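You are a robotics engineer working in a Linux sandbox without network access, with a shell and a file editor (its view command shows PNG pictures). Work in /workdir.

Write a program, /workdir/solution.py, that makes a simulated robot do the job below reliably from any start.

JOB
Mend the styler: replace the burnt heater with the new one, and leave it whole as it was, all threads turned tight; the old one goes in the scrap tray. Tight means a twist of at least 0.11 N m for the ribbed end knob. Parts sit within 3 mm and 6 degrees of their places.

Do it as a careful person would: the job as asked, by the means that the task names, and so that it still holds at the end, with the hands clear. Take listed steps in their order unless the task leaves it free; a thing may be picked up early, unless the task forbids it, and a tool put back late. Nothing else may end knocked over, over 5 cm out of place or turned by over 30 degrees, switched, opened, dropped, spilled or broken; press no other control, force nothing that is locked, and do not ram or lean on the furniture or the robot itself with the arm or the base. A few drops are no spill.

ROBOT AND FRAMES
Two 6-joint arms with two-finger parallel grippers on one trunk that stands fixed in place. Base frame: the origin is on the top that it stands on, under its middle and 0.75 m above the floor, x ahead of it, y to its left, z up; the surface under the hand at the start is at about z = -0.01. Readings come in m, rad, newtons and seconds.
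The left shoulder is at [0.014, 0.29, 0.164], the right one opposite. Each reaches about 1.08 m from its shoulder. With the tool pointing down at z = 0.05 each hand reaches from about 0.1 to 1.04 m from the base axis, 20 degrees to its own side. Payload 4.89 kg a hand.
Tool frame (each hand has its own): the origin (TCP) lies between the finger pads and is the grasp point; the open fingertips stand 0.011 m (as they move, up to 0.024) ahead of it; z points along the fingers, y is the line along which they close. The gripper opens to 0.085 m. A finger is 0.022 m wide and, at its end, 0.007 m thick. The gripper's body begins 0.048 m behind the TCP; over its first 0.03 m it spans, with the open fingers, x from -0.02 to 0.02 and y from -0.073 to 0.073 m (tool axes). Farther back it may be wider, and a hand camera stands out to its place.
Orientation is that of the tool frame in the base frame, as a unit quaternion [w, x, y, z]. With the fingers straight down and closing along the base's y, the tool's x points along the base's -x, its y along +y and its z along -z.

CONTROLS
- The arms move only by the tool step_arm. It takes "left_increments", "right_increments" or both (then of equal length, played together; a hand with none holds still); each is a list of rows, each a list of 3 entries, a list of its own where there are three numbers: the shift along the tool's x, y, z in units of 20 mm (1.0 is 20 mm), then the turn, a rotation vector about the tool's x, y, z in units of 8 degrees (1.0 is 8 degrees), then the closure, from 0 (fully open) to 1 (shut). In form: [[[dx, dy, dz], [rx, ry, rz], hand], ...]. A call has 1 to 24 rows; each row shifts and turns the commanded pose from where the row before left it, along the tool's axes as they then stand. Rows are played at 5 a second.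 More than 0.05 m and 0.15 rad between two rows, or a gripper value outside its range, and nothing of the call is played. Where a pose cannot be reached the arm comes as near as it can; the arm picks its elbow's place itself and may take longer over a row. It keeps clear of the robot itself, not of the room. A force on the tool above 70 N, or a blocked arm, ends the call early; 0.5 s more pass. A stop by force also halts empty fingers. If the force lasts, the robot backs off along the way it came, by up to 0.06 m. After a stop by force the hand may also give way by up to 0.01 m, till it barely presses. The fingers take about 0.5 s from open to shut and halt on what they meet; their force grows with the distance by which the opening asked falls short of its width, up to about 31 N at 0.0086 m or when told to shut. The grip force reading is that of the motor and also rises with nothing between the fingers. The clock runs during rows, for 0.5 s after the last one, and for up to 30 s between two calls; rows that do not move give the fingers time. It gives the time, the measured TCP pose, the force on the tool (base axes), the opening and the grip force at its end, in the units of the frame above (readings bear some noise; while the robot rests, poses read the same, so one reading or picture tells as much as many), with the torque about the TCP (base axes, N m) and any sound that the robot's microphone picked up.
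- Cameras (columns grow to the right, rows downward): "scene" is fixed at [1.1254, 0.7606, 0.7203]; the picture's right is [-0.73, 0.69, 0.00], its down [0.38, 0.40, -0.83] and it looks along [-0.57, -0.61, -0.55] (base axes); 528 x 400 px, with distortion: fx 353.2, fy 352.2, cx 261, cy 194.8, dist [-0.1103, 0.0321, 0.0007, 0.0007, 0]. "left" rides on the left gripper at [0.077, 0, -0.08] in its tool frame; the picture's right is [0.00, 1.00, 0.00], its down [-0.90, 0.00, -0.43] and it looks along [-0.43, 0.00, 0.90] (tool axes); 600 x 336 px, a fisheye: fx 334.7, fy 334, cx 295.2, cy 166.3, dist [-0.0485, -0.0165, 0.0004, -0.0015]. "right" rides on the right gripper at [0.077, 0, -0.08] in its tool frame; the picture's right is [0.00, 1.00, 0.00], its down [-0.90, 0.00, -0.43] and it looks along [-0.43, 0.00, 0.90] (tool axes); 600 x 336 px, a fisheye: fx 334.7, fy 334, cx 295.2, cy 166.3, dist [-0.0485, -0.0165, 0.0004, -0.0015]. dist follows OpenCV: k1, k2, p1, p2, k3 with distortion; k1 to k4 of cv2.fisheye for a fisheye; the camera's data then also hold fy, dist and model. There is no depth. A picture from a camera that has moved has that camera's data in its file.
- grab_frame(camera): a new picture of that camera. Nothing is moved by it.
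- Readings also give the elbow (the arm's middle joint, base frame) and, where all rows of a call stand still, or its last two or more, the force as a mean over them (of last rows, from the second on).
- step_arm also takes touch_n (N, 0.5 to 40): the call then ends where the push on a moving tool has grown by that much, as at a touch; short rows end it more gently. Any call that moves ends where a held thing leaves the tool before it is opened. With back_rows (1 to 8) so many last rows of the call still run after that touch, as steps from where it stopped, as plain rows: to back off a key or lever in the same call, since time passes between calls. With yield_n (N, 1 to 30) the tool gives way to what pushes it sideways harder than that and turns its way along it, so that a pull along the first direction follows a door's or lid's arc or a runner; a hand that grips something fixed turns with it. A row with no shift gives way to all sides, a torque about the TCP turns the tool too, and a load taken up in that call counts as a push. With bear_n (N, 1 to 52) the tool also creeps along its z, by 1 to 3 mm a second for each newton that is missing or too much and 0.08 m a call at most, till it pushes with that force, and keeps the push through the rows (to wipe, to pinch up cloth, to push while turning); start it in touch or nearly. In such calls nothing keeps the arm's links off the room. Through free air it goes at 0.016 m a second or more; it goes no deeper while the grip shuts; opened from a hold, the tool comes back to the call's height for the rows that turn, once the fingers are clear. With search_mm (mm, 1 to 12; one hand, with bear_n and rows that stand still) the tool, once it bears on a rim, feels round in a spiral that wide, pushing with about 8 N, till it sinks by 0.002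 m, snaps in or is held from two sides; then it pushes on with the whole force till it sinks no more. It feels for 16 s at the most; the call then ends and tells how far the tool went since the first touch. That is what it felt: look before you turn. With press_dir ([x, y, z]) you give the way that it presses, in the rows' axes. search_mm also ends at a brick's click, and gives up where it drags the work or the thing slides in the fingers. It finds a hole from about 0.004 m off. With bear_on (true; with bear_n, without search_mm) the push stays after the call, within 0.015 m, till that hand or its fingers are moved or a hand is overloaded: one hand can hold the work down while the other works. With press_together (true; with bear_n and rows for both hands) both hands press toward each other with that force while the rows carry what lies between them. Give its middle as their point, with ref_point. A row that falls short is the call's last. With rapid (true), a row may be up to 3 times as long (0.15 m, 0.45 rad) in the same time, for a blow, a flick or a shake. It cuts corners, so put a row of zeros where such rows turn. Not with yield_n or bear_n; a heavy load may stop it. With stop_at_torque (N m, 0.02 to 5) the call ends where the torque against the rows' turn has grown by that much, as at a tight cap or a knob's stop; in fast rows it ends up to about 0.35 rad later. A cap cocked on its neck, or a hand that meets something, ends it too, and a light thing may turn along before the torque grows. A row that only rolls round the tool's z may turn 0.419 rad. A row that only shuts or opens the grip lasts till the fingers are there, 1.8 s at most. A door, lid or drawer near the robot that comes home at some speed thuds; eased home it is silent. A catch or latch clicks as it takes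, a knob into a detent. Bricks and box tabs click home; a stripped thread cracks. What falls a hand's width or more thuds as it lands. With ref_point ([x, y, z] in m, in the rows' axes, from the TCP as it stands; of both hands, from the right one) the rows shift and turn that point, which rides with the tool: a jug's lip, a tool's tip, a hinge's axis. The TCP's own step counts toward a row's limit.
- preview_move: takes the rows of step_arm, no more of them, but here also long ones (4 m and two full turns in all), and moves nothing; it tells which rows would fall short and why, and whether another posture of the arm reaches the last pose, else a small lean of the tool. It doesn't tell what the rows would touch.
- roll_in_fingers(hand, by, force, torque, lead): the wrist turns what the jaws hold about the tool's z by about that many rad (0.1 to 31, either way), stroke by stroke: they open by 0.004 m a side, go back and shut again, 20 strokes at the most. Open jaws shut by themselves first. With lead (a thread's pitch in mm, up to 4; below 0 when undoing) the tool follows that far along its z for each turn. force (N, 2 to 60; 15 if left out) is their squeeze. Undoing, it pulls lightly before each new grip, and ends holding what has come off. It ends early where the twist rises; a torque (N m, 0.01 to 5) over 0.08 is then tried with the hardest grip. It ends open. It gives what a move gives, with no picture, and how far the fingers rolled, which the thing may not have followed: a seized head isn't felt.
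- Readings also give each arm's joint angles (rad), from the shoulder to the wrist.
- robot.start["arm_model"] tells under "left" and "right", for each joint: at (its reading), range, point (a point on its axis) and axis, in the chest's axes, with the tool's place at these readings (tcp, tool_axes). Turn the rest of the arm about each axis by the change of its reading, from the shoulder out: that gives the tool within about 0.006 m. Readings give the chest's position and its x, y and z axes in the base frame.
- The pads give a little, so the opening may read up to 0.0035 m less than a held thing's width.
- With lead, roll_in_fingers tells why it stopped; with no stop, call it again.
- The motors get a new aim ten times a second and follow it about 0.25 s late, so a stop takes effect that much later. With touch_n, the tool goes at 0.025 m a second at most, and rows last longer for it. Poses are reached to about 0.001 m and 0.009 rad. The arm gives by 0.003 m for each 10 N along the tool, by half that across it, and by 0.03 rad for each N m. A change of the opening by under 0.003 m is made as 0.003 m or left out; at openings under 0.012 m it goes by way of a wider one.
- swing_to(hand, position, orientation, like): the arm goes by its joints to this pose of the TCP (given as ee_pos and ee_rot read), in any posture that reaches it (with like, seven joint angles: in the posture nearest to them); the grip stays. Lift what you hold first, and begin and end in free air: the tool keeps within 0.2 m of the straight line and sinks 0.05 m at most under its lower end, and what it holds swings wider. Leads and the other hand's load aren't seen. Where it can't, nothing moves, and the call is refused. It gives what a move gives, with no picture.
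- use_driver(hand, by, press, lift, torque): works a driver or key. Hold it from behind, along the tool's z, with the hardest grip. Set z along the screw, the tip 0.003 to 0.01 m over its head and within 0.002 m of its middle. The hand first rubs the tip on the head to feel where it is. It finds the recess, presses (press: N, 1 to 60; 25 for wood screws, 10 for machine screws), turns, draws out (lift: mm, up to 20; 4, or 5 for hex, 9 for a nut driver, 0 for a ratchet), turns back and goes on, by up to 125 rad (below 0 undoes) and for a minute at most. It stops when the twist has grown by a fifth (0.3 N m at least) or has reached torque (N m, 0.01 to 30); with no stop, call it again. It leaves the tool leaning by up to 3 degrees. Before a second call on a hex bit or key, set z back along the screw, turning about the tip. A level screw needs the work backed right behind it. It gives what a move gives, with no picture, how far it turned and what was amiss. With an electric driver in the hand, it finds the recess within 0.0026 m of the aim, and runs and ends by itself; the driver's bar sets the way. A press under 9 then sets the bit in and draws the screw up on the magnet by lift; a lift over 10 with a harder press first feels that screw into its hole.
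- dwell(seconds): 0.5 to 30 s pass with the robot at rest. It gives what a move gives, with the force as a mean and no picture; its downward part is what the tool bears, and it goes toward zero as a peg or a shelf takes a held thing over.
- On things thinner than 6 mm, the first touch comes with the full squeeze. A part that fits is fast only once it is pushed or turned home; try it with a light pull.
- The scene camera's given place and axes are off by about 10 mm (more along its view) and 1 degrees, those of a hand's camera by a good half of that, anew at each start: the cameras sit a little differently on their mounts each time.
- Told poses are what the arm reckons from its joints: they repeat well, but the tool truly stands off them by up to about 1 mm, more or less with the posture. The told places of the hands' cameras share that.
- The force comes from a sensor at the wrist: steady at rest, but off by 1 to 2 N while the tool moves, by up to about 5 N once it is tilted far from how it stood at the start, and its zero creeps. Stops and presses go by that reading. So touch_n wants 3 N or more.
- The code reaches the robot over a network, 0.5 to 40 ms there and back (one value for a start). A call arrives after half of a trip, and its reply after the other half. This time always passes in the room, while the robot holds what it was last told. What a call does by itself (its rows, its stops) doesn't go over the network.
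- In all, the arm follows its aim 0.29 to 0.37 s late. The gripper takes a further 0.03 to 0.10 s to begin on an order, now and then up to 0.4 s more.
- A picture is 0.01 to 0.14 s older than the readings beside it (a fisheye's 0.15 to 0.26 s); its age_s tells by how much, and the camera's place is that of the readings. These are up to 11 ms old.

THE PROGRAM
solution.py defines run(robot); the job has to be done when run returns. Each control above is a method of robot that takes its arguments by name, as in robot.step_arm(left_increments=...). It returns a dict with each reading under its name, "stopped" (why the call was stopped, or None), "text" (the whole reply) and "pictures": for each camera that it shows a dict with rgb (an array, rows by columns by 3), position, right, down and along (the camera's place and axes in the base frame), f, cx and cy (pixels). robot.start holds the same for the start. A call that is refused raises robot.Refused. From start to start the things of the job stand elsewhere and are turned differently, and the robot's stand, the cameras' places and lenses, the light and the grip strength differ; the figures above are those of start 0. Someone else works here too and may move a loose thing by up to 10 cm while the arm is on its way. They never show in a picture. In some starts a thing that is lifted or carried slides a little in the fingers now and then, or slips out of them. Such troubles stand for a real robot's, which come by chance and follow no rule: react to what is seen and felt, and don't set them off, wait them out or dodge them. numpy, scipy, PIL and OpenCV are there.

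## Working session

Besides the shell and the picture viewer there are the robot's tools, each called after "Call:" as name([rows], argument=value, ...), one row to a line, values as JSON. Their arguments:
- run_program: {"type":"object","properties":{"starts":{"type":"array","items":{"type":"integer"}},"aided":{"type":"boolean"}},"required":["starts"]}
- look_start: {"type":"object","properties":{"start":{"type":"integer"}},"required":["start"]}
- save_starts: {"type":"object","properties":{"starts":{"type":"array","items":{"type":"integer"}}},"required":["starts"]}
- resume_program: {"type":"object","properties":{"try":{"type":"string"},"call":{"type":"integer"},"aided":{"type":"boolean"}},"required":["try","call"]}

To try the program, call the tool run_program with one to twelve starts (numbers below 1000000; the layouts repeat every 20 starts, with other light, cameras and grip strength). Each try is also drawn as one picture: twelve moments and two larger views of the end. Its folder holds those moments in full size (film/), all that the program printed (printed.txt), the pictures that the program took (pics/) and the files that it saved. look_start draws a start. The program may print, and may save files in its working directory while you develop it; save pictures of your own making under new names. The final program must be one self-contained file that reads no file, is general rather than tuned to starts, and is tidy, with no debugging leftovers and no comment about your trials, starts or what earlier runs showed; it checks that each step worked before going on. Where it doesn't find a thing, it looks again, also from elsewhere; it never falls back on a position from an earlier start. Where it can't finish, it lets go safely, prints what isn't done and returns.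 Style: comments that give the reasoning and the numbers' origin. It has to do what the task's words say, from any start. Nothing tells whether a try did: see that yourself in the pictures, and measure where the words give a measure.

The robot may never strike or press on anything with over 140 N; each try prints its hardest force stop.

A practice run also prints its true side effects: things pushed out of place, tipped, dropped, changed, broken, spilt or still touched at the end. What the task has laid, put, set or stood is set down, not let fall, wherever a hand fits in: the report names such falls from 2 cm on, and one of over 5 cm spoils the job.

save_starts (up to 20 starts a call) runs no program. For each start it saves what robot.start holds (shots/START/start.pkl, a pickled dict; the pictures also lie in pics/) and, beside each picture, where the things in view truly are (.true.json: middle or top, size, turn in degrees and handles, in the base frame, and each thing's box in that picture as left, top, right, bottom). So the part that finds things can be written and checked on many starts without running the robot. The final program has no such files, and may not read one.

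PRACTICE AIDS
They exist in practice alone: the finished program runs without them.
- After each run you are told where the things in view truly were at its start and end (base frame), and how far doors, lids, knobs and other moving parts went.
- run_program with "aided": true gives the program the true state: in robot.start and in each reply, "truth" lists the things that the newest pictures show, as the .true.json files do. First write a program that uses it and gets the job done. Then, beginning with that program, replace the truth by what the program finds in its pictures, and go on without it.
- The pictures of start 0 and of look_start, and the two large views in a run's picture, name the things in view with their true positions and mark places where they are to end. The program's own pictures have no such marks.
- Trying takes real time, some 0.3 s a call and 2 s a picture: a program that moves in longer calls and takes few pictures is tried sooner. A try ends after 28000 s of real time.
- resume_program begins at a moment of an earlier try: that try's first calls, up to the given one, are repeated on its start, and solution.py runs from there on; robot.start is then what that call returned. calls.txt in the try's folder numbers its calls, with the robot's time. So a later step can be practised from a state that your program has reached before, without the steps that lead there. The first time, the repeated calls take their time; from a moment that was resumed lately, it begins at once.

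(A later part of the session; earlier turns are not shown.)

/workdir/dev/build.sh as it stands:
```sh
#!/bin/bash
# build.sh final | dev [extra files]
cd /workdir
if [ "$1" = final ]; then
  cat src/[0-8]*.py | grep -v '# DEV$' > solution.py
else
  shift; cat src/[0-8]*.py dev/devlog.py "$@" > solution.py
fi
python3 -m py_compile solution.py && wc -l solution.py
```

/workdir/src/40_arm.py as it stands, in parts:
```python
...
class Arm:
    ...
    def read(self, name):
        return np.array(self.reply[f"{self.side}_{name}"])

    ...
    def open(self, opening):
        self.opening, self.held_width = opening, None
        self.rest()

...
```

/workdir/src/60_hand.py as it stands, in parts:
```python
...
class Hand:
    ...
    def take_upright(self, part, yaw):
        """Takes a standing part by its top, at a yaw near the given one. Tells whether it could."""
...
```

```bash
cd /workdir; cat src/40_arm.py src/50_bench.py
```

```text
# ---------------------------------------------------------------------------------------------
# The arm
# ---------------------------------------------------------------------------------------------

FULL_OPENING = 0.085
CAMERA, SIGHT = np.array([0.077, 0.0, -0.08]), unit(np.array([-0.43, 0.0, 0.9]))
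WRIST_RANGE = 2.85          # of the last joint's 3.05 rad to either side


def fingertip(opening):
    """How far the fingertips stand ahead of the TCP: they swing on an arc, 24 mm to 11 mm."""
    return 0.024 - 9.5 * (opening / 2 - 0.006) ** 2


def finger(opening, side):
    """Corners of one finger in the tool frame, as two convex pieces: its pad and its links."""
    tip, inner = fingertip(opening), opening / 2
    pad = grid((-0.0115, 0.0115), (inner, inner + 0.008), (tip, tip - 0.04))
    links = np.r_[grid((-0.0115, 0.0115), (inner + 0.004, inner + 0.014), [tip - 0.016]),
                  grid((-0.02, 0.02), (inner + 0.002, inner + 0.036), [tip - 0.046]),
                  grid((-0.02, 0.02), (0.01, 0.073), [-0.06])]
    return pad * [1, side, 1], links * [1, side, 1]


def hand_balls(opening):
    """The hand as balls in the tool frame (x, y, z, radius): fingers, body, flange and camera."""
    corners = np.concatenate([piece for side in (1, -1) for piece in finger(opening, side)])
    return np.r_[np.c_[corners, np.zeros(len(corners))],
                 grid([0], (-0.05, -0.025, 0, 0.025, 0.05), [-0.07], [0.025]),
                 grid([0], [0], (-0.11, -0.15, -0.19), [0.045]),
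                 [[0.083, 0, -0.093, 0.027], [0.05, 0, -0.11, 0.025], [-0.04, 0, -0.13, 0.03]]]


class Arm:
    """One arm. It is steered by increments, so the pose that it was last told is kept here."""

    def __init__(self, robot, side):
        self.robot, self.side, self.reply = robot, side, robot.start
        self.base = np.array(robot.start["arm_model"][side]["point"][0]) + robot.start["chest position"]
        self.opening = FULL_OPENING
        self.held_width = None
        self.aim = self.pose()

    def read(self, name):
        return np.array(self.reply[f"{self.side}_{name}"])

    def pose(self):
        """The measured pose."""
        w, x, y, z = self.read("ee_rot")
        axes = Rotation.from_quat([x, y, z, w]).as_matrix()
        tilt = unit(np.cross(axes[:, 2], UP)) * np.arccos(np.clip(-axes[2, 2], -1, 1))
        joints = self.read("joint angles")
        yaw = wrapped(bearing(-turn(-tilt) @ axes[:, 0]), joints[0] - joints[-1])
        return np.r_[self.read("ee_pos"), tilt[:2], yaw]

    def neutral_yaw(self, point):
        """The first joint's angle with the wrist over this point, which is also the yaw at which
        the last joint is in the middle of its range. The wrist rides 0.134 m beside the arm."""
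        return bearing(point - self.base) - np.arcsin(0.134 / np.maximum(apart(point, self.base), 0.2))

    def links(self, poses):
        """Whether the arm reaches these poses, elbow up, and balls (x, y, z, radius) that cover its
        wrist and forearm there. The lengths are those of robot.start["arm_model"]."""
        upper, fore = 0.425, 0.392
        axes = tool_axes(poses)
        wrist = poses[:, :3] - 0.242 * axes[..., 2]
        swing = self.neutral_yaw(wrist)
        across = heading(swing + np.pi / 2)
        outward = unit(np.cross(axes[..., 2], across))
        knuckle = wrist - 0.1 * outward
        end = knuckle - 0.127 * across
        span = np.linalg.norm(end - self.base, axis=-1, keepdims=True)
        way = (end - self.base) / span
        foot = (span ** 2 + upper ** 2 - fore ** 2) / (2 * span)
        elbow = self.base + foot * way + np.sqrt(np.maximum(upper ** 2 - foot ** 2, 0)) * np.cross(way, across)
        roll = wrapped(np.arctan2(dot(outward, axes[..., 1]), -dot(outward, axes[..., 0]))[:, 0], swing - poses[:, 5])
        reached = (span[:, 0] < upper + fore - 0.008) & (span[:, 0] > 0.2) & (abs(roll) < WRIST_RANGE + 0.05)
        centres = [wrist - 0.02 * axes[..., 2], (wrist + knuckle) / 2, knuckle - 0.01 * outward,
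                   (knuckle + end) / 2, end - 0.02 * across] + [end + k * (elbow - end) for k in np.arange(1, 6) / 8]
        return reached, np.stack([np.c_[c, np.full(len(c), 0.046)] for c in centres], 1)

    def play(self, rows, goal, **options):
        """Plays rows of (shift, turn) that end at the pose `goal`. Tells whether they were stopped,
        which is a mishap unless the options ask for it."""
        closure = float(np.clip(1 - self.opening / FULL_OPENING, 0, 1))
        rows = [[(shift / 0.02).tolist(), (twist / np.radians(8)).tolist(), closure] for shift, twist in rows]
        for first in range(0, len(rows), 24):
            self.reply = self.robot.step_arm(**{f"{self.side}_increments": rows[first:first + 24]}, **options)
            stopped = self.reply["stopped"]
            if stopped:
                break
        # The joints stick by some 0.6 mm and 0.006 rad; a larger miss means that the aim has shifted.
        pose = self.pose()
        slack = np.repeat([0.0006, 0.006], 3) * (not stopped and "bear_n" not in options)
        self.aim = pose + np.clip(goal - pose, -slack, slack)
        log('   play', self.side[0], len(rows), options, 'at', pose, 'miss', (pose - goal) * 1e3, 'F', self.read('contact_force'), 'T', self.read('ft_torque'), 'w', self.read('width'), 't', self.reply['clock'], (stopped or '')[:110])  # DEV
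        if self.held_width and self.read("width") < self.held_width - 0.004:
            raise Mishap("the part has left the fingers")
        if not options and (stopped or np.linalg.norm((goal - pose)[:3]) > 0.006):
            raise Mishap(stopped or "the arm fell short")
        return bool(stopped)

    def move(self, *poses, stride=0.04, **options):
        path = np.r_[[self.aim], between([self.aim, *poses], stride, 0.14)]
        axes = tool_axes(path)
        rows = [(axes[k].T @ (path[k + 1] - path[k])[:3], Rotation.from_matrix(axes[k].T @ axes[k + 1]).as_rotvec())
                for k in range(len(path) - 1)]
        return self.play(rows, path[-1], **options)

    def feel(self, pose):
        """Moves until the first light touch, and tells whether there was one."""
        return self.move(pose, stride=0.005, touch_n=3.5)

    def roll(self, angle, advance=0.0, step=0.41, **options):
        """Turns the upright tool clockwise, seen from above, and sinks by `advance` meanwhile."""
        count = int(np.ceil(abs(angle) / step)) or 1
        goal = self.aim - [0, 0, advance, 0, 0, angle]
        return self.play([(advance / count * UP, angle / count * UP)] * count, goal, **options)

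    def rest(self, count=1, **options):
        self.play([(np.zeros(3), np.zeros(3))] * count, self.aim, **options)

    def weight(self):
        """The downward force on the resting tool."""
        self.rest(3)
        return -self.read("mean force")[2]

    def open(self, opening):
        self.opening, self.held_width = opening, None
        self.rest()

    def grip(self, part):
        """Shuts on a part with the full force, which takes 8.6 mm less than its width."""
        self.open(2 * part.radius - 0.012)
        width = float(self.read("width"))
        if not -0.0035 < width - 2 * part.radius < 0.004 + 0.01 * (part is BARREL):
            raise Mishap(f"the fingers did not meet the {part.name}")
        self.held_width = min(width, 2 * part.radius)

    def look(self, mount):
        """A picture from the resting hand, with the fingers masked."""
        self.reply = self.robot.dwell(seconds=0.5)      # pictures are up to 0.26 s old
        view = View(self.robot.grab_frame(camera=self.side)["pictures"][self.side], mount)
        pose = self.pose()
        for side in (1, -1):
            for piece in finger(float(self.read("width")), side):
                view.cover(view.uncovered, pose[:3] + piece @ tool_axes(pose).T)
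        return view


# ---------------------------------------------------------------------------------------------
# The bench, as far as the pictures have shown it
# ---------------------------------------------------------------------------------------------

def box_gap(beyond):
    """The distance to a box, from how far points lie beyond its faces; negative inside."""
    return np.linalg.norm(np.maximum(beyond, 0), axis=-1) + np.minimum(beyond.max(-1), 0)


def cylinder_gap(points, centre, axis, radius, length):
    height = dot(points - centre, axis)
    outward = np.linalg.norm(points - centre - height * axis, axis=-1, keepdims=True)
    return box_gap(np.concatenate([outward - radius, abs(height) - length / 2], -1))


def cylinder_corners(centre, axis, radius, length):
    u = unit(np.cross(axis, [0.36, 0.48, 0.8] if abs(axis[2]) < 0.5 else [1, 0, 0]))
    phi, end = grid(np.arange(8) * np.pi / 4, (-0.5, 0.5)).T[..., None]
    return centre + end * length * axis + radius * (np.cos(phi) * u + np.sin(phi) * np.cross(axis, u))


class Bench:
    """The green mat with the styler in its stand, the tray, the leaflet and the loose parts."""

    def __init__(self, views, styler):
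        self.styler = styler        # where its axis meets the mat
        self.loose = {}             # for each loose part its middle and axis, as last seen
        self.middle, self.axes, self.half = rectangle(views, "green", styler[2])
        self.half += 0.003          # the blurred edge does not count as green
        self.find_tray(views)
        # The leaflet stands along one long edge of the mat, and there it hides the bare table.
        self.leaflet_sides = []
        for side in (1, -1):
            strip = grid(np.linspace(-0.8, 0.8, 25) * self.half[0], side * (self.half[1] + np.array([0.05, 0.08])), [0])
            if min(view.share("wood", self.middle + strip @ self.axes.T) for view in views) < 0.7:
                self.leaflet_sides.append(side)

    def find_tray(self, views):
        found = rectangle(views, "yellow", self.styler[2] + TRAY[2] / 2)
        if found is None:
            raise Trouble("the scrap tray is not to be seen")
        self.tray, self.tray_axes = at_height(found[0], self.styler[2]), found[1]

    def beyond_mat(self, points):
        return abs((points - self.middle) @ self.axes)[..., :2] - self.half

    def beyond_stand(self, points):
        return abs((points - self.styler) @ self.axes) - STAND

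    def beyond_tray(self, points):
        return abs((points - self.tray) @ self.tray_axes) - TRAY

    def ground(self, points, margin=0.0):
        """The height of the table or mat, or of the tray's floor, under these points."""
        return self.styler[2] + np.select(
            [self.beyond_tray(points)[..., :2].max(-1) < 0, self.beyond_mat(points).max(-1) < margin],
            [TRAY_FLOOR, 0.0], -MAT_THICKNESS)

    def support(self, points):
        """The height of what a part would rest on here."""
        on_stand = self.beyond_stand(points)[..., :2].max(-1) < 0
        return np.where(on_stand, self.styler[2] + STAND[2], self.ground(points))

    def leaflet_gap(self, points):
        """The leaflet is 0.26 m high, begins 15 mm off the mat and leans away by 25 degrees."""
        along, across, height = np.moveaxis((points - self.middle) @ self.axes, -1, 0)
        gaps = [box_gap(np.stack([(self.half[1] + 0.01 - side * across) * 0.91 + height * 0.41, height - 0.26,
                                  abs(along) - self.half[0] - 0.04], -1)) for side in self.leaflet_sides]
        return np.min(gaps + [np.ones_like(along)], axis=0)

    def gap(self, points, without=None):
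        """The distance of points to the nearest thing that stands on the bench."""
        tray = self.beyond_tray(points)
        rim = np.stack([abs(tray[..., :2].max(-1) + 0.002) - 0.004, tray[..., 2]], -1)
        gaps = [box_gap(self.beyond_stand(points)), box_gap(rim), self.leaflet_gap(points),
                cylinder_gap(points, self.styler, UP, 0.024, 2 * STYLER_TOP)]
        gaps += [cylinder_gap(points, *self.loose[part], part.radius + 0.005, part.length)
                 for part in self.loose if part is not without]
        return np.min(gaps, axis=0)

    def resting(self, part, points, angle=None):
        """Middles and axes of a part that stands over these points, or lies along the bearing
        `angle`. A lying part may have one end up on the mat's edge."""
        level = self.support(points)
        if angle is None:
            return points * [1, 1, 0] + (level + part.length / 2)[..., None] * UP, UP + 0 * points
        ends = [points + side * heading(angle) * part.length / 2 for side in (1, -1)]
        ends = [end * [1, 1, 0] + (np.maximum(level, self.ground(end, -0.004)) + part.radius)[..., None] * UP
                for end in ends]
        return (ends[0] + ends[1]) / 2, unit(ends[0] - ends[1])

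    def within_search(self, point):
        """Parts are sought on the mat and on the table round it, but not on the leaflet."""
        across = (point - self.middle) @ self.axes[:, 1]
        return self.beyond_mat(point).max() < 0.12 and all(side * across < self.half[1] for side in self.leaflet_sides)

    def sightings(self, view, part):
        """Where a loose part may be in a view, as (likeness, middle, axis), the likeliest first.
        Each patch of its colour is tried as the part standing and as the part lying."""
        mask = view.colours[part.colour] * view.uncovered
        view.cover(mask, cylinder_corners(self.styler + 0.12 * UP, UP, 0.024, 0.15))
        found = []
        for patch in blobs(mask, 20):
            pixel = patch.mean(0)
            below = view.on_level(pixel, self.styler[2] + 0.02)
            largest = 8 * part.radius * part.length * (view.focal[0] / np.linalg.norm(below - view.eye)) ** 2
            if len(patch) > largest or not self.within_search(below) or len(found) >= 24:
                continue
            level = self.support(below)
            steps = np.linspace(-0.012, 0.012, 13)
            heights = level + part.length * np.array([0.5, 0.75, 1.0])
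            standing = np.concatenate([view.on_level(pixel, z) + grid(steps, steps, [0]) for z in heights])
            lying = grid(steps[::2], steps[::2], [0], np.radians(np.arange(0, 360, 10)))
            lying[:, :3] += view.on_level(pixel, level + part.radius)
            for centres, axes in (self.resting(part, standing), self.resting(part, lying[:, :3], lying[:, 3])):
                for best in np.argsort(-likeness(view, part, centres, axes))[:2]:
                    pose = settled([view], part, centres[best], axes[best])
                    found.append((likeness(view, part, *pose), *pose))
        return sorted(found, key=lambda sighting: -sighting[0])


def stands(axis):
    return abs(axis[2]) > 0.8


def settled(views, part, centre, axis):
    """Refines the pose of a part at rest, whose height and tilt are given by what it rests on."""
    turns = [0.001, 0.001, 0.001] if stands(axis) else [0.01, 0.01, 0.1]
    return refined(views, part, centre, axis, [0.003, 0.003, 0.0003] + turns)
```

```bash
cd /workdir; cat src/60_hand.py
```

```text
# ---------------------------------------------------------------------------------------------
# Looking, fetching and setting down
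# ---------------------------------------------------------------------------------------------

HOVER = 0.055       # over a grasp: the fingertips clear the part, and the camera has it in mid-picture
FOUND = 0.4         # parts score a likeness of 0.45 to 0.9 where they are
YAWS = np.linspace(-2.7, 2.7, 28)
LEANS = np.radians([-35, -25, -15, 0, 15, 25, 35])
STEEPEST = np.radians(66)   # leaning further, the gripper's body comes down on the mat


class Hand:
    """The working hand, with what it knows of the bench and of the part that it holds."""

    def __init__(self, robot):
        self.arm = Arm(robot, "right")
        self.mount = np.zeros(6)
        self.bench = None
        self.part = None            # the part held, with its middle and axis in the tool frame
        self.centre = self.axis = None

    def look(self):
        return self.arm.look(self.mount)

    def hold(self, part, centre, axis):
        """Notes where the part sits in the fingers, which centre it and square it between them."""
        pose = self.arm.pose()
        axes = tool_axes(pose)
        self.part = part
        self.centre, self.axis = (centre - pose[:3]) @ axes * [1, 0, 1], unit(axis @ axes * [1, 0, 1])
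        self.bench.loose.pop(part, None)

    def held(self):
        """The middle and axis of the part in the fingers, in the base frame."""
        pose = self.arm.pose()
        return pose[:3] + tool_axes(pose) @ self.centre, tool_axes(pose) @ self.axis

    def check_hold(self, view):
        """Measures how far a part that is held by its top has slid down in the fingers."""
        centre, axis, score = along_axis(view, self.part, *self.held(), -0.022, 0.008)
        log('   in hand', self.part.name, score, 'moved', (centre - self.held()[0]) * 1e3, 'axis', axis); truth(self.part, centre)  # DEV
        slid = np.linalg.norm(centre - self.held()[0]) > 0.0015
        if score > 0.3 and slid:
            self.hold(self.part, centre, axis)

    def let_go(self):
        self.arm.open(self.part.opening)
        self.part = None

    def clearance(self, poses, opening, without=None, more=np.zeros((0, 4))):
        """The least gap at each pose between the arm, with `more` balls in the tool frame, and the
        things on the bench; -1 where the pose is out of reach or touches the ground."""
        reached, links = self.arm.links(poses)
        local = np.r_[hand_balls(opening), more]
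        points = np.concatenate([poses[:, None, :3] + local[:, :3] @ tool_axes(poses).mT, links[..., :3]], 1)
        radii = np.r_[local[:, 3], links[0, :, 3]]
        aloft = points[..., 2] - radii > self.bench.ground(points, radii + 0.003) + 0.0005
        return np.where(reached & aloft.all(1), (self.bench.gap(points, without) - radii).min(1), -1)

    def ranked(self, poses, costs, opening, without=None, hover=HOVER, **more):
        """The indices of the poses that can be come at from above, the best first. Clearance counts
        up to 25 mm, and the costs are in the same unit."""
        gaps = self.clearance(poses, opening, without, **more)
        gaps[~self.arm.links(raised(poses, hover))[0]] = -1
        order = np.argsort(costs - np.minimum(gaps, 0.025))
        return order[gaps[order] > 0.0005]

    def via(self, pose, height):
        """The pose lifted to a height; where the arm is too short for that, it leans outwards."""
        outward = np.cross(unit(at_height(pose - np.r_[self.arm.base, 0, 0, 0], 0)), UP)
        poses = raised(pose, max(height - pose[2], 0)) + np.outer(np.arange(5) * 0.15, np.r_[0, 0, 0, outward])
        return poses[np.argmax(self.arm.links(poses)[0])]

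    def travel(self, goal):
        """Goes up, across and down, as low as leaves 20 mm round the arm and what it carries."""
        load = np.zeros((0, 4))
        if self.part:
            stations = self.centre + np.linspace(-0.4, 0.4, 5)[:, None] * self.part.length * self.axis
            load = np.c_[stations, np.full(5, self.part.radius)]
        routes = []
        for height in (0.0, 0.12, 0.16, 0.2, 0.24, 0.27, 0.3, 0.34):
            route = [self.arm.aim, self.via(self.arm.aim, height), self.via(goal, height), goal]
            gap = self.clearance(between(route[1:3], 0.01, 0.08), self.arm.opening, more=load).min()
            if gap > 0.005 and self.arm.links(between(route, 0.02, 0.1))[0][1:].all():
                routes.append((min(gap, 0.02), route))
        if not routes:
            raise Mishap("there is no free way for the arm")
        route = max(routes, key=lambda r: r[0])[1]
        self.arm.move(*[b for a, b in zip(route, route[1:]) if b is goal or not np.allclose(a, b)])

    def look_at(self, target, distance, yaws=None, lean=-0.2, without=None):
        """A picture of a point from a place with a free line of sight, at one of the given yaws."""
        neutral = self.arm.neutral_yaw(target)
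        yaws = neutral + YAWS if yaws is None else wrapped(np.asarray(yaws), neutral)
        yaw, tilt = grid(yaws, lean + np.array([0, -0.2, 0.2, 0.4, 0.6])).T
        poses = placing(CAMERA + distance * SIGHT, target, yaw, tilt)
        sight = CAMERA + np.arange(0.04, distance - 0.04, 0.015)[:, None] * SIGHT
        costs = 0.002 * abs(yaw - self.arm.aim[5]) + 0.02 * abs(tilt - lean)
        order = self.ranked(poses, costs, self.arm.opening, without, 0, more=np.c_[sight, np.full(len(sight), 0.01)])
        if not len(order):
            return None
        self.travel(poses[order[0]])
        return self.look()

    def inspect(self, part, near):
        """Looks down at a place, and again at the part if it is elsewhere in that picture."""
        for _ in range(3):
            view = self.look_at(near, 0.2, without=part)
            sightings = self.bench.sightings(view, part) if view else []
            log('  inspect', part.name, near, [(round(float(s[0]), 2), s[1].round(3).tolist(), stands(s[2])) for s in sightings[:1] + [s for s in sightings if stands(s[2]) != stands(sightings[0][2])][:1]])  # DEV
            if not sightings or sightings[0][0] < FOUND:
                return False
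            _, centre, axis = sightings[0]
            truth(part, centre)  # DEV
            self.bench.loose[part] = centre, axis
            if apart(centre, near) < 0.04:
                return True
            near = centre
        return False

    def locate(self, part):
        """Finds a loose part: where it was last seen, or else from stations all over the mat."""
        bench = self.bench
        if part in bench.loose and self.inspect(part, bench.loose[part][0]):
            return
        bench.loose.pop(part, None)
        self.arm.open(FULL_OPENING)
        for along, across, yaw in ((-0.3, 0, 0), (-0.1, -0.05, 0), (-0.1, 0, 2.8), (-0.08, -0.1, 1.2), (-0.4, 0, 0.3),
                                   (-0.1, 0.05, -1.5), (0, -0.1, 0.2)):
            station = posed(bench.middle + bench.axes @ [along, across, 0.3], yaw)
            self.travel(self.via(station, 0))
            for score, centre, axis in distinct(bench.sightings(self.look(), part))[:3]:
                log('  sighting', part.name, score, centre, axis)  # DEV
                if score > 0.3:
                    bench.loose[part] = centre, axis
                    if self.inspect(part, centre):
                        return
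                    del bench.loose[part]
        raise Trouble(f"the {part.name} is not to be found")

    def orient(self, part):
        """Tells a loose part's top from its foot, by a look at its side or, for the knob, its end."""
        centre, axis = self.bench.loose[part]
        if stands(axis):
            view = self.look_at(centre, 0.16, lean=0.0 if part is KNOB else 0.5, without=part)
        else:
            yaws = bearing(axis) + (0 if part is KNOB else np.pi / 2) + grid((0, np.pi), (-0.4, 0, 0.4)).sum(1)
            view = self.look_at(centre, 0.16, yaws, 0.4 if part is KNOB else -0.1, without=part)
        if view:
            centre, axis = settled([view], part, centre, axis)
            self.bench.loose[part] = centre, axis if upper_end_first(view, part, centre, axis) else -axis
            log('  orient', part.name, self.bench.loose[part]); truth(part, centre)  # DEV

    def pick(self, part, grasp):
        """Takes a loose part. `grasp(middle, axis)` gives the pose for that; it is worked out anew
        after a last look from right above, since the part may have been moved meanwhile."""
        centre, axis = self.bench.loose[part]
        self.arm.opening = part.opening
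        self.travel(raised(grasp(centre, axis), HOVER))
        view = self.look()
        centre, axis = settled([view], part, centre, axis)
        log('  pick', part.name, likeness(view, part, centre, axis), centre, axis); truth(part, centre)  # DEV
        if likeness(view, part, centre, axis) < 0.3:
            raise Mishap(f"the {part.name} is no longer there")
        self.close_on(part, grasp(centre, axis))
        self.hold(part, centre, axis)
        self.arm.move(raised(self.arm.aim, 0.04), stride=0.015)

    def close_on(self, part, pose):
        """Lowers the open fingers round a part, ready to stop at a touch, and grips it."""
        self.arm.move(at_pose_height(pose, self.arm.aim[2]))
        if self.arm.feel(pose) and self.arm.aim[2] > pose[2] + 0.003 and self.arm.feel(pose):
            if self.arm.aim[2] > pose[2] + 0.003:
                raise Mishap(f"the fingers came down on something near the {part.name}")
        self.arm.grip(part)

    def take_upright(self, part, yaw):
        """Takes a standing part by its top, at a yaw near the given one. Tells whether it could."""
        def grasp(centre, _, yaw):
            return posed(centre + (part.length / 2 + fingertip(2 * part.radius) - part.depth) * UP, yaw)

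        centre, axis = self.bench.loose[part]
        yaws = np.r_[yaw, self.arm.neutral_yaw(centre) + YAWS]
        order = self.ranked(grasp(centre, axis, yaws), 0.003 * abs(yaws - yaw), part.opening, part)
        if len(order):
            self.pick(part, lambda centre, axis: grasp(centre, axis, yaws[order[0]]))
        return len(order) > 0

    def carrying(self, part, held, spots, yaw, slant):
        """Poses that rest a part, held at (middle, axis) in the tool frame, on these spots. Its
        slant is 0 standing, and a quarter turn lying with its foot towards the bearing `yaw`."""
        height = part.length / 2 * abs(np.cos(slant)) + part.radius * abs(np.sin(slant))
        lean = slant - np.arctan2(held[1][0], -held[1][2])
        return placing(held[0], spots + np.multiply.outer(height, UP), yaw, lean)

    def rests(self, part, held, slant, yaws, shun=()):
        """Poses that set a part down on the mat between the robot and the styler, the best first:
        0.11 m from the other things leaves room for the open hand."""
        bench = self.bench
        steps = [np.arange(-half + 0.04, half - 0.035, 0.02) for half in bench.half]
        spots = bench.middle + grid(*steps, [0]) @ bench.axes.T
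        spots = spots[apart(spots, self.arm.base) < apart(bench.styler, self.arm.base) - 0.01]
        others = [centre for other, (centre, _) in bench.loose.items() if other is not part] + list(shun)
        room = np.min([apart(spots, bench.styler) - 0.03] + [apart(spots, other) for other in others], axis=0)
        costs = np.maximum(0.11 - room, 0) + 0.02 * apart(spots, bench.styler)
        index, yaw = grid(np.argsort(costs)[:60], yaws).T
        index = index.astype(int)
        poses = self.carrying(part, held, spots[index], yaw, np.full(len(yaw), slant))
        return poses[self.ranked(poses, costs[index] + 0.002 * abs(yaw - self.arm.aim[5]), part.opening, part)]

    def lower(self, pose):
        """Lowers the part from above this pose until it rests, and lets it go."""
        self.arm.move(raised(pose, 0.02))
        for _ in range(3):      # a touch that comes too soon may be no more than the sensor's noise
            if not self.arm.feel(raised(pose, -0.008)) or self.arm.aim[2] < pose[2] + 0.003:
                break
        self.let_go()
        self.arm.move(raised(self.arm.aim, HOVER), stride=0.02)

    def set_down(self, slant=0.0, yaws=None):
        """Sets the held part down on a spot of the mat that is seen to be free."""
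        part, shun = self.part, []
        yaws = np.r_[self.arm.aim[5], self.arm.neutral_yaw(self.bench.styler) + YAWS] if yaws is None else yaws
        for _ in range(4):
            poses = self.rests(part, (self.centre, self.axis), slant, yaws, shun)
            if not len(poses):
                break
            spot = at_height(poses[0, :3] + tool_axes(poses[0]) @ self.centre, self.bench.styler[2])
            self.travel(raised(poses[0], 0.09))
            view = self.look()
            if self.axis[2] < -0.9:
                self.check_hold(view)
            # The held part hides some of the mat, so it is masked like the fingers.
            view.cover(view.uncovered, cylinder_corners(*self.held(), part.radius + 0.009, part.length + 0.006))
            around = spot + grid(*[np.linspace(-0.03, 0.03, 13)] * 2, [0])
            log('  set_down', part.name, spot, np.degrees(poses[0, 3:]), 'green', view.share("green", around))  # DEV
            if view.share("green", around) > 0.9 or len(shun) == 3:
                self.lower(self.carrying(part, (self.centre, self.axis), spot, poses[0, 5], slant))
                self.bench.loose[part] = self.bench.resting(part, spot, poses[0, 5] + np.pi if slant else None)
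                return
            shun.append(spot)
        raise Trouble(f"there is no room to set the {part.name} down")

    def turn_over(self, part):
        """One move towards having a part stand, top up, where the hand gets at it from above. A
        lying part is taken with the hand leaning one way and set down with it leaning the other;
        one that stands on its head is laid down like that first. A part that is hemmed in, or too
        far out, is only brought to a free spot."""
        centre, axis = self.bench.loose[part]
        neutral = self.arm.neutral_yaw(centre)

        def grasp(centre, axis, yaw, lean, ahead):
            """The pads take the axis `ahead` of the TCP, just above the part's middle."""
            if not stands(axis):
                yaw = yaw + wrapped(2 * (bearing(axis) - yaw)) / 2
            return placing(np.multiply.outer(ahead, UP), centre + 0.003 * axis, yaw, lean)

        yaws = neutral + YAWS if stands(axis) else wrapped(bearing(axis) + np.array([0, np.pi]), neutral)
        options = grid(yaws, LEANS, (0.008, 0.012, 0.016, 0.0185, 0.0205))
        poses = grasp(centre, axis, *options.T)
        order = self.ranked(poses, 0.3 * options[:, 2] + 0.004 * abs(options[:, 1]), part.opening, part)
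        all_yaws = self.arm.neutral_yaw(self.bench.styler) + YAWS
        for slant, k in itertools.product((0.0, np.pi / 2, -np.pi / 2), order):
            axes = tool_axes(poses[k])
            held = (centre - poses[k, :3]) @ axes, axis @ axes
            lean = slant - np.arctan2(held[1][0], -held[1][2])
            if abs(lean) < STEEPEST and len(self.rests(part, held, slant, all_yaws)):
                log('  turn_over', part.name, np.degrees(options[k, :2]), options[k, 2], 'to', np.degrees(slant), np.degrees(lean))  # DEV
                self.pick(part, lambda centre, axis: grasp(centre, axis, *options[k]))
                self.set_down(slant, all_yaws)
                return
        raise Trouble(f"the hand cannot get at the {part.name}")

    def recover(self):
        """Clears the hand upwards after a mishap. A part that it still holds is set down."""
        if self.part and self.arm.read("width") > 2 * self.part.radius - 0.004:
            self.arm.move(self.via(self.arm.aim, self.bench.styler[2] + 0.27), stride=0.02)
            if self.axis[2] < -0.8:
                self.set_down()
            else:
                self.set_down(np.copysign(np.pi / 2, self.axis[0]))
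        else:
            self.part = None
            self.arm.open(min(self.arm.read("width") + 0.025, FULL_OPENING))
            self.arm.move(self.via(self.arm.aim, min(self.arm.aim[2] + 0.07, 0.28)), stride=0.02)


def at_pose_height(pose, z):
    return raised(pose, z - pose[2])


def distinct(sightings):
    """The likeliest sighting at each place."""
    return [s for k, s in enumerate(sightings) if all(apart(s[1], t[1]) > 0.04 for t in sightings[:k])]
```

```bash
cd /workdir; cat src/70_job.py; cat dev/devlog.py; cat dev/off.py; cat dev/t_drop.py; cat dev/e9.py
```

```text
# ---------------------------------------------------------------------------------------------
# The job
# ---------------------------------------------------------------------------------------------

TIGHT = 0.22        # twice the 0.11 N m asked for, as the twist relaxes by about a third
TRIES = 5


class Repair(Hand):
    def __init__(self, robot):
        super().__init__(robot)
        self.robot = robot
        self.yaws = {}      # for each part that was taken off, the yaw that it was last held at
        self.sound = set()  # the parts that are known to stand top up

    def find_styler(self):
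        """Looks down from several places until the mat, the tray and the styler have shown. Gives
        the views and the knob's middle. The leaflet has red on it too, but only the knob stands
        over the mat with the dark barrel and the red handle plumb under it."""
        level = TABLE_Z + MAT_THICKNESS
        handle, barrel = (np.linspace(low, high, 6)[:, None] * UP for low, high in ((0.06, 0.085), (0.125, 0.15)))
        views = []
        for x, y in ((0.45, -0.05), (0.62, -0.05), (0.55, 0.1), (0.55, -0.22), (0.72, -0.12), (0.3, -0.1)):
            self.arm.move(posed(np.array([x, y, 0.36])))
            views.append(self.look())
            mat = rectangle(views, "green", level)
            if len(views) < 2 or not mat or not rectangle(views, "yellow", level):
                continue
            for view in views[::-1]:
                for patch in blobs(view.colours["red"], 100):
                    knob = view.on_level(patch.mean(0), level + STYLER_TOP - KNOB.length / 2)
                    foot = at_height(knob, level)
                    if (all(abs((foot - mat[0]) @ mat[1])[:2] < mat[2])
                            and view.share("red", foot + handle) > 0.5 > view.share("red", foot + barrel)):
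                        return views, knob
        raise Trouble("the styler and the tray are not to be seen")

    def survey(self):
        """Finds the styler and the bench round it. The camera's mount is only known to some 6 mm and
        a degree, so it is fitted together with the knob's place, from views all round the knob."""
        Arm(self.robot, "left").move(posed(np.array([0.4, 0.42, 0.45])))     # out of the way
        overviews, knob = self.find_styler()
        neutral = self.arm.neutral_yaw(knob)
        views, middles = [], []
        for yaw, lean, distance, aside in ((-0.4, 0, 0.19, 0), (-0.4, 0.65, 0.15, 0), (-2.1, 0, 0.14, 0),
                                           (-0.4, 0, 0.15, -0.05), (-0.4, 0, 0.15, 0.05), (1.1, 0, 0.14, 0),
                                           (2.6, 0, 0.14, 0), (2.6, -0.5, 0.16, 0), (-0.4, 0, 0.13, 0)):
            pose = placing(CAMERA + distance * SIGHT + [0, aside, 0], knob + 0.011 * UP, neutral + yaw, lean)
            self.arm.move(self.via(pose, 0))
            view = self.look()
            patches = [patch.mean(0) for patch in blobs(view.colours["red"], 400)]
            middle = min(patches, key=lambda patch: np.linalg.norm(patch - view.pixel(knob)), default=None)
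            if middle is not None and np.linalg.norm(middle - view.pixel(knob)) < 70:
                views.append(view)
                middles.append(middle)
        if len(views) < 6:
            raise Trouble("the end knob is not to be seen from close by")

        def pose(x, view):
            view.remount(x[:6])
            return x[6:], UP

        guess, spread = np.r_[np.zeros(6), knob], np.repeat([0.006, 0.012, 0.02], 3)
        x = least_squares(lambda x: np.r_[np.ravel([view.pixel(pose(x, view)[0]) for view in views]) - np.ravel(middles),
                                          (x - guess) / spread], guess, x_scale=spread, loss="soft_l1").x
        x = fit_outline(views, KNOB, pose, x, spread)
        scores = [likeness(view, KNOB, *pose(x, view)) for view in views]
        log('calibrated', x[:3] * 1e3, np.degrees(x[3:6]), x[6:], np.array(scores)); truth(KNOB, x[6:])  # DEV
        if np.mean(scores) < FOUND:
            raise Trouble("the views of the end knob do not agree")
        self.mount = x[:6]
        for view in overviews:
            view.remount(self.mount)
        self.bench = Bench(overviews, x[6:] - (STYLER_TOP - KNOB.length / 2) * UP)
        log('bench', self.bench.middle, self.bench.half, self.bench.tray, self.bench.leaflet_sides)  # DEV

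    def attempts(self, step, *arguments):
        """Repeats a step until it tells that its aim is met, clearing the hand after each mishap."""
        for _ in range(TRIES):
            try:
                if step(*arguments):
                    return
            except Mishap as mishap:
                print(f"Trying again: {mishap}.")
                log('MISHAP', mishap)  # DEV
                self.sound.discard(self.part)
                self.recover()
        raise Trouble(f"{TRIES} tries were not enough")

    def stand_up(self, part):
        """Finds a loose part and tells whether it stands top up; if not, it is turned."""
        self.locate(part)
        if part not in self.sound or not stands(self.bench.loose[part][1]):
            self.orient(part)
        if self.bench.loose[part][1][2] > 0.8:
            self.sound.add(part)
            return True
        self.sound.discard(part)
        self.turn_over(part)
        return False

    def fetch(self, part):
        if not self.stand_up(part):
            return False
        if not self.take_upright(part, self.yaws.get(part, 0.0)):
            self.turn_over(part)
        return self.part is part

    def over_rod(self, part, yaw, lift=0.0):
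        """The pose that holds a mounted part by its top, `lift` above its seat."""
        height = part.seat + lift + part.length + fingertip(2 * part.radius) - part.depth
        return posed(self.bench.styler + height * UP, yaw)

    def height_on_rod(self, part):
        """Looks how far above its seat a part is on the rod; None if it is not on it."""
        self.arm.opening = max(self.arm.opening, part.opening)
        yaw = self.arm.aim[5] if apart(self.arm.aim, self.bench.styler) < 0.01 else 0.0
        pose = posed(self.bench.styler + (ROD_TIP + 0.06) * UP, yaw)
        self.arm.move(pose) if apart(self.arm.aim, pose) < 0.01 else self.travel(pose)
        seated = self.bench.styler + (part.seat + part.length / 2) * UP
        centre, _, score = along_axis(self.look(), part, seated, UP, -0.004, 0.03)
        log('  on rod', part.name, score, (centre - seated) * 1e3); truth(part, centre)  # DEV
        return centre[2] - seated[2] if score > 0.3 else None

    def unscrew(self):
        """Undoes the gripped knob, a stroke of nearly a full turn at a time. It is off the thread
        when it lifts alone: on it, the whole styler comes along, with its weight of 2.6 N."""
        arm, neutral, risen = self.arm, self.arm.neutral_yaw(self.bench.styler), 0.0
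        rise = 2 * WRIST_RANGE / (2 * np.pi) * PITCH
        for stroke in range(1, 2 * THREAD_TURNS + 3):
            arm.open(KNOB.opening)
            arm.roll(arm.aim[5] - neutral + WRIST_RANGE)
            unloaded = arm.weight() if stroke > THREAD_TURNS else None
            arm.move(self.over_rod(KNOB, neutral - WRIST_RANGE, risen))
            arm.grip(KNOB)
            arm.roll(-2 * WRIST_RANGE, -rise)
            risen = min(risen + rise, THREAD_TURNS * PITCH)
            if unloaded is not None:
                self.hold(KNOB, self.bench.styler + (KNOB.seat + risen + KNOB.length / 2) * UP, UP)
                self.part = None
                arm.move(raised(arm.aim, 0.004))
                weight = arm.weight() - unloaded
                log('  pull', stroke, weight)  # DEV
                if weight < 1.2:
                    self.part = KNOB
                    return
                arm.move(raised(arm.aim, -0.004))
        raise Trouble("the end knob does not come off")

    def take_off(self, part):
        """Takes a part off the rod and sets it down, on the mat or in the tray."""
        lift = self.height_on_rod(part)
        if lift is None and part in self.yaws:      # it has been lifted before, and was dropped
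            if part is not OLD_HEATER:
                self.locate(part)
            return True
        self.arm.opening = part.opening
        if part is KNOB:
            self.arm.move(self.over_rod(part, self.arm.aim[5]), stride=0.015)
            self.unscrew()
        else:
            self.close_on(part, self.over_rod(part, 0.0, lift if lift and lift > 0.004 else 0.0))
            self.hold(part, self.bench.styler + (part.seat + part.length / 2) * UP, UP)
        self.yaws[part] = 0.0
        # The foot is lifted 30 mm over the rod's tip, more than the part can slide and still be held.
        self.arm.move(self.over_rod(part, self.arm.aim[5], ROD_TIP + 0.03 - part.seat), stride=0.015)
        if part is OLD_HEATER:
            self.lay_in_tray()
        else:
            self.arm.roll(self.arm.aim[5])
            self.set_down()
            self.sound.add(part)
        return True

    def lay_in_tray(self):
        """The tray is beyond the reach of the upright hand. Leaning out also has the heater nearly
        lying when its foot touches the floor."""
        self.check_hold(self.look())
        floor = self.bench.tray + TRAY_FLOOR * UP
        yaw, slant = grid(bearing(floor - self.arm.base) + np.linspace(-0.6, 0.6, 13), np.radians([30, 36, 42, 48, 54])).T
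        poses = self.carrying(OLD_HEATER, (self.centre, self.axis), floor, yaw, slant)
        order = self.ranked(poses, -0.005 * slant, OLD_HEATER.opening)
        if not len(order):
            raise Trouble("the hand cannot get at the scrap tray")
        log('  tray', np.degrees([yaw[order[0]], slant[order[0]]]), self.clearance(poses[order[:1]], OLD_HEATER.opening))  # DEV
        self.travel(raised(poses[order[0]], HOVER))
        self.lower(poses[order[0]])

    def look_into_tray(self):
        """Finds the tray anew, and gives the share of its floor that something dark covers."""
        self.arm.opening = FULL_OPENING
        view = self.look_at(self.bench.tray, 0.3, lean=0.2)
        if view is None:
            raise Trouble("the scrap tray is not to be seen")
        self.bench.find_tray([view])
        inside = grid(*[np.linspace(-0.85, 0.85, 30) * half for half in TRAY[:2]], [0.013])
        log('  tray at', self.bench.tray, 'dark', view.share("dark", self.bench.tray + inside @ self.bench.tray_axes.T))  # DEV
        return view.share("dark", self.bench.tray + inside @ self.bench.tray_axes.T)

    def scrap(self):
        """Sees that the burnt heater lies in the tray, of whose floor it covers a tenth."""
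        if self.look_into_tray() > 0.025:
            return True
        self.attempts(self.fetch, OLD_HEATER)
        self.lay_in_tray()
        return False

    def thread_on(self, part, lift=0.0):
        """Lowers the held part over the rod until it rests `lift` above its seat."""
        arm, yaw = self.arm, self.arm.aim[5] if part in (BARREL, SHIELD) else 0.0

        def with_foot_at(height):
            return self.carrying(part, (self.centre, self.axis), self.bench.styler + height * UP, yaw, 0.0)

        self.travel(with_foot_at(ROD_TIP + 0.04))
        self.check_hold(self.look())
        arm.move(with_foot_at(ROD_TIP + 0.005))
        for _ in range(4):
            arm.feel(with_foot_at(part.seat + lift - 0.005))
            self.check_hold(self.look())
            short = arm.pose()[2] - with_foot_at(part.seat + lift)[2]
            log('  thread_on', part.name, 'short', short * 1e3, 'off', (self.held()[0] - self.bench.styler)[:2] * 1e3)  # DEV
            if short < 0.003:
                return
            arm.rest(3, bear_n=6, search_mm=4)
            log('  SEARCH', arm.reply['text'][-400:])  # DEV
        raise Mishap(f"the {part.name} does not go down the rod")

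    def put_on(self, part):
        """Puts a part on the rod, and tells whether it is seen to sit on its seat."""
        lift = self.height_on_rod(part) if part in self.tried else None
        if lift is not None and lift < 0.0025:
            return True
        self.tried.add(part)
        if lift is None:
            self.attempts(self.fetch, part)
        else:
            self.close_on(part, self.over_rod(part, self.arm.aim[5], lift))
            self.hold(part, self.bench.styler + (part.seat + lift + part.length / 2) * UP, UP)
            self.arm.move(self.over_rod(part, self.arm.aim[5], ROD_TIP + 0.03 - part.seat), stride=0.015)
        self.thread_on(part)
        self.let_go()
        return False

    def screw_on(self):
        """Puts the knob on the rod unless it is there, and turns it tight."""
        arm, neutral = self.arm, self.arm.neutral_yaw(self.bench.styler)
        lift = self.height_on_rod(KNOB) if KNOB in self.tried else None
        self.tried.add(KNOB)
        if lift is None:
            lift = THREAD_TURNS * PITCH
            self.attempts(self.fetch, KNOB)
            self.thread_on(KNOB, lift)
            self.let_go()
        for _ in range(2 * THREAD_TURNS + 2):
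            arm.open(KNOB.opening)
            arm.roll(arm.aim[5] - neutral - WRIST_RANGE)
            arm.move(self.over_rod(KNOB, neutral + WRIST_RANGE, max(lift, 0)))
            arm.grip(KNOB)
            # A stop comes a row or two late, so the last turn is made slowly. Strokes end short of
            # the wrist's range, which leaves room for the final twist.
            angle = 2 * WRIST_RANGE - 0.4
            advance = np.clip(lift, 0, angle / (2 * np.pi) * PITCH)
            lift -= advance
            if arm.roll(angle, advance, 0.15 if lift < 0.0005 else 0.3, stop_at_torque=0.08) and self.tighten():
                break
        else:
            raise Mishap("the end knob does not come tight")
        arm.open(KNOB.opening)
        lift = self.height_on_rod(KNOB)
        if lift is None or lift > 0.002:
            raise Trouble("the end knob is tight, but is not seen on its seat")
        return True

    def tighten(self):
        """Twists the gripped knob in small steps, and tells whether it came tight."""
        for _ in range(12):
            self.arm.roll(0.04)
            log('  twist', self.arm.read("ft_torque")[2])  # DEV
            if self.arm.read("ft_torque")[2] > TIGHT:
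                self.arm.roll(-0.07)    # the handle has turned by its play in the stand: turn it back
                return True
        return False

    def withdraw(self):
        """Sets down whatever is held and lifts the hand clear of everything."""
        if self.bench:
            self.recover()
            self.travel(posed(self.bench.styler + [-0.2, -0.05, 0.34]))


def run(robot):
    repair = Repair(robot)
    repair.tried = set()
    steps = [("find the styler", repair.survey),
             ("have the new heater standing ready", repair.attempts, repair.stand_up, NEW_HEATER)]
    steps += [(f"take the {part.name} off", repair.attempts, repair.take_off, part)
              for part in (KNOB, BARREL, SHIELD, OLD_HEATER)]
    steps += [("lay the burnt heater in the scrap tray", repair.attempts, repair.scrap)]
    steps += [(f"put the {part.name} on", repair.attempts, repair.put_on, part) for part in (NEW_HEATER, SHIELD, BARREL)]
    steps += [("screw the end knob tight", repair.attempts, repair.screw_on)]
    try:
        while steps:
            _, step, *arguments = steps[0]
            log('=====', _, 'real', round(time.time() - _T0))  # DEV
            step(*arguments)
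            steps.pop(0)
        print("The styler is mended.")
    except (Trouble, robot.Refused) as trouble:
        print(f"Giving up: {trouble}. Not done: {'; '.join(step[0] for step in steps)}.")
    try:
        repair.withdraw()
    except (Trouble, robot.Refused) as trouble:
        print(f"The hand could not be withdrawn: {trouble}.")


import pickle, time
_T0 = time.time()
_LOG = open('log.txt', 'w')
np.set_printoptions(suppress=True, linewidth=250, precision=4)
_N = [0]
def log(*a):
    print(*[np.round(x, 4) if isinstance(x, (float, np.ndarray)) else x for x in a], file=_LOG, flush=True)
_TRUE = {}
_NAMES = {'end knob': 'ribbed end knob'}
def truth(part, centre):
    t = _TRUE.get(_NAMES.get(part.name, part.name))
    if t: log('      TRUE', part.name, 'err', ((centre - t['centre']) * 1e3).round(1), 'at', t['centre'], 'tilt', t['tilt'], 'yaw', t['yaw'])
class _Spy:
    def __init__(s, robot): s.r = robot; s.start = robot.start; s.Refused = robot.Refused; s.last = None
    def __getattr__(s, n):
        f = getattr(s.r, n)
        def g(**k):
            rep = f(**k)
            if n == 'grab_frame':
                _TRUE.clear()
                _N[0] += 1
                pic = rep['pictures'][k['camera']]
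                pickle.dump((pic, rep.get('truth'), s.last), open(f'w{_N[0]:03d}.pkl', 'wb')); log('   pic', _N[0])
            else: s.last = {a: b for a, b in rep.items() if a != 'pictures'}
            _TRUE.update({t['name']: t for t in rep.get('truth', []) if 'centre' in t})
            return rep
        return g
_look = Arm.look
def _look2(self, mount):
    np.save('mount.npy', mount); return _look(self, mount)
Arm.look = _look2
_run = run
def run(robot):
    _run(_Spy(robot)); log('END real', time.time() - _T0)
# offline helpers
import pickle,glob,sys,os,re
def log(*a): pass
for f in sorted(glob.glob('/workdir/src/[1-7]*.py')): exec(open(f).read())
np.set_printoptions(suppress=True,linewidth=200,precision=3)
def oldview(f,mount,w=0.085):
    pic,rep,p,R=pickle.load(open(f,'rb'))
    v=View(pic,mount); v.raw=pic['rgb']; v.rep=rep; v.p=p; v.R=R
    for side in (1,-1):
        for piece in finger(w,side): v.cover(v.uncovered,p+piece@R.T)
    v.truth={t['name']:t for t in rep.get('truth',[])}
    return v
def paint(v,items=(),sc=2,mask=True,crop=None,text=''):
    im=cv2.resize(v.raw,None,fx=sc,fy=sc,interpolation=cv2.INTER_CUBIC)
    if mask:
        cs,_=cv2.findContours(cv2.resize(v.uncovered,None,fx=sc,fy=sc,interpolation=0),cv2.RETR_LIST,cv2.CHAIN_APPROX_NONE); cv2.drawContours(im,cs,-1,(0,255,255),1)
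    for it in items:
        if isinstance(it,np.ndarray): px=v.pixel(it)
        else:
            px,n,seen=drawn(v,*it); px=px[seen]
        for q in px: cv2.circle(im,tuple(int(round(t)) for t in (q+0.5)*sc-0.5),1,(255,0,255),-1)
    if crop is not None:
        c=np.clip(np.array(crop[0],int),crop[1],v.size-crop[1])*sc; h=crop[1]*sc; im=im[c[1]-h:c[1]+h,c[0]-h:c[0]+h].copy()
    cv2.putText(im,text,(3,12),0,0.42,(255,255,0),1)
    return im
def sheet(ims,cols,out='/tmp/a.png'):
    ims=list(ims); ims+=[np.zeros_like(ims[0])]*(-len(ims)%cols)
    cv2.imwrite(out,np.vstack([np.hstack(ims[i:i+cols]) for i in range(0,len(ims),cols)])[:,:,::-1])
def load(run,n,mount=None):
    d=sorted(glob.glob(f'/workdir/runs/{run}'))[0]
    pic,tr,rep=pickle.load(open(f'{d}/w{n:03d}.pkl','rb'))
    v=View(pic,np.load(d+'/mount.npy') if mount is None else mount); v.raw=pic['rgb']; v.rep=rep
    w,x,y,z=rep['right_ee_rot']; v.R=Rotation.from_quat([x,y,z,w]).as_matrix(); v.p=np.array(rep['right_ee_pos'])
    for side in (1,-1):
        for piece in finger(rep['right_width'],side): v.cover(v.uncovered,v.p+piece@v.R.T)
    v.truth={t['name']:t for t in tr or []}
    return v
class FakeRobot:
    def __init__(s,k=0): s.start=pickle.load(open(f'/workdir/shots/{k}/start.pkl','rb'))
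def offline(run,views=(1,2),styler=(0.747,-0.005,0.002)):
    H=Repair(FakeRobot()); H.bench=Bench([load(run,n) for n in views],np.array(styler)); return H
exec(open('/workdir/dev/off.py').read())
P={'end knob':KNOB,'bristle barrel':BARREL,'heat shield':SHIELD,'burnt heater':OLD_HEATER,'new heater':NEW_HEATER}
TN={'end knob':'ribbed end knob'}
def cases(run):
    n=None; out=[]
    for l in open(f'/workdir/runs/{run}/log.txt'):
        if l.startswith('   pic'): n=int(l.split()[1])
        elif l.startswith('CLOSE'): out.append((n,l[6:l.index('{')].strip()))
        elif l.startswith('STATION'): out.append((n,None))
    return out
if __name__=='__main__':
    ims=[]
    for run,names in (('012_start0',P),('012_start4',['end knob','heat shield']),('012_start7',['end knob']),('012_start2',['heat shield'])):
        for n,name in cases(run):
            if name in names:
                v=load(run,n); t=v.truth.get(TN.get(name,name))
                if t: ims.append(paint(v,[],sc=1,mask=False,crop=(v.pixel(np.array(t['centre'])),90),text=f"{run[-1]} {n} t{t['tilt']}"))
    sheet(ims,8)
def run(robot):
    spy=_Spy(robot); R=Repair(spy); R.tried=set(); A=R.arm
    rng=np.random.default_rng(int(robot.start['right_ee_pos'][0]*1e4))
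    R.survey(); S=R.bench.styler
    try: R.attempts(R.stand_up,NEW_HEATER)
    except Trouble as e: print('standup',e); R.recover()
    spots={KNOB:(-0.2,0.0),BARREL:(-0.2,-0.1),SHIELD:(-0.1,-0.1),OLD_HEATER:(-0.26,-0.05)}
    def drop(*a):
        part=R.part; q=S+[*spots[part],0]
        R.travel(posed(q+(0.1+0.12*rng.random())*UP,0.0,0.0))
        A.move(posed(A.aim[:3],rng.uniform(-1,1),rng.uniform(-0.5,0.5) if part is not KNOB else -1.0))
        R.let_go(); spy.dwell(seconds=3)
        A.move(posed(at_height(A.aim,0.3))); A.open(0.085); R.look()
        t=_TRUE.get(_NAMES.get(part.name,part.name)); print(part.name,'from',q[:2].round(2),t and (t['centre'],t['tilt']))
    R.set_down=drop; R.lay_in_tray=drop
    for part in (KNOB,BARREL,SHIELD,OLD_HEATER):
        try: R.take_off(part)
        except Trouble as e: print(part.name,e); R.part=None; R.recover()
    known={}
    B=R.bench
    for along, across, yaw in ((-0.3, 0, 0), (-0.1, -0.05, 0), (-0.1, 0, 2.8), (-0.08, -0.1, 1.2), (-0.1, 0.05, -1.5)):
        R.travel(R.via(posed(B.middle + B.axes @ [along, across, 0.3], yaw), 0)); R.look(); log('STATION'); known.update(_TRUE)
    for part in (KNOB,BARREL,SHIELD,OLD_HEATER):
        t=known.get(_NAMES.get(part.name,part.name))
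        if not t or t['centre'][2]<-0.05: continue
        c=np.array(t['centre'])
        for d,yaws,lean in [(0.2,None,-0.2),(0.16,[1.2],0.0),(0.16,[-1.0],0.5),(0.16,[2.4],0.4)]:
            try:
                if R.look_at(c,d,yaws,lean,without=part): log('CLOSE',part.name,t)
            except Trouble as e: log('no',e)
    R.withdraw()
```

```bash
cd /workdir; python3 - <<'E'
import re
p='src/70_job.py'; s=open(p).read()
s=s.replace("""        self.yaws = {}      # for each part that was taken off, the yaw that it was last held at
        self.sound = set()  # the parts that are known to stand top up
""","""        self.lifted = set()     # the parts that the hand has drawn off the rod
        self.tried = set()      # the parts that it has begun to put on
        self.sound = set()      # the loose parts that are known to stand top up
""")
s=s.replace("self.take_upright(part, self.yaws.get(part, 0.0))","self.take_upright(part, 0.0)")
s=s.replace("part in self.yaws:","part in self.lifted:").replace("self.yaws[part] = 0.0","self.lifted.add(part)")
s=s.replace("    repair.tried = set()\n","")
open(p,'w').write(s)
E
dev/build.sh dev
```

```text
1303 solution.py
```

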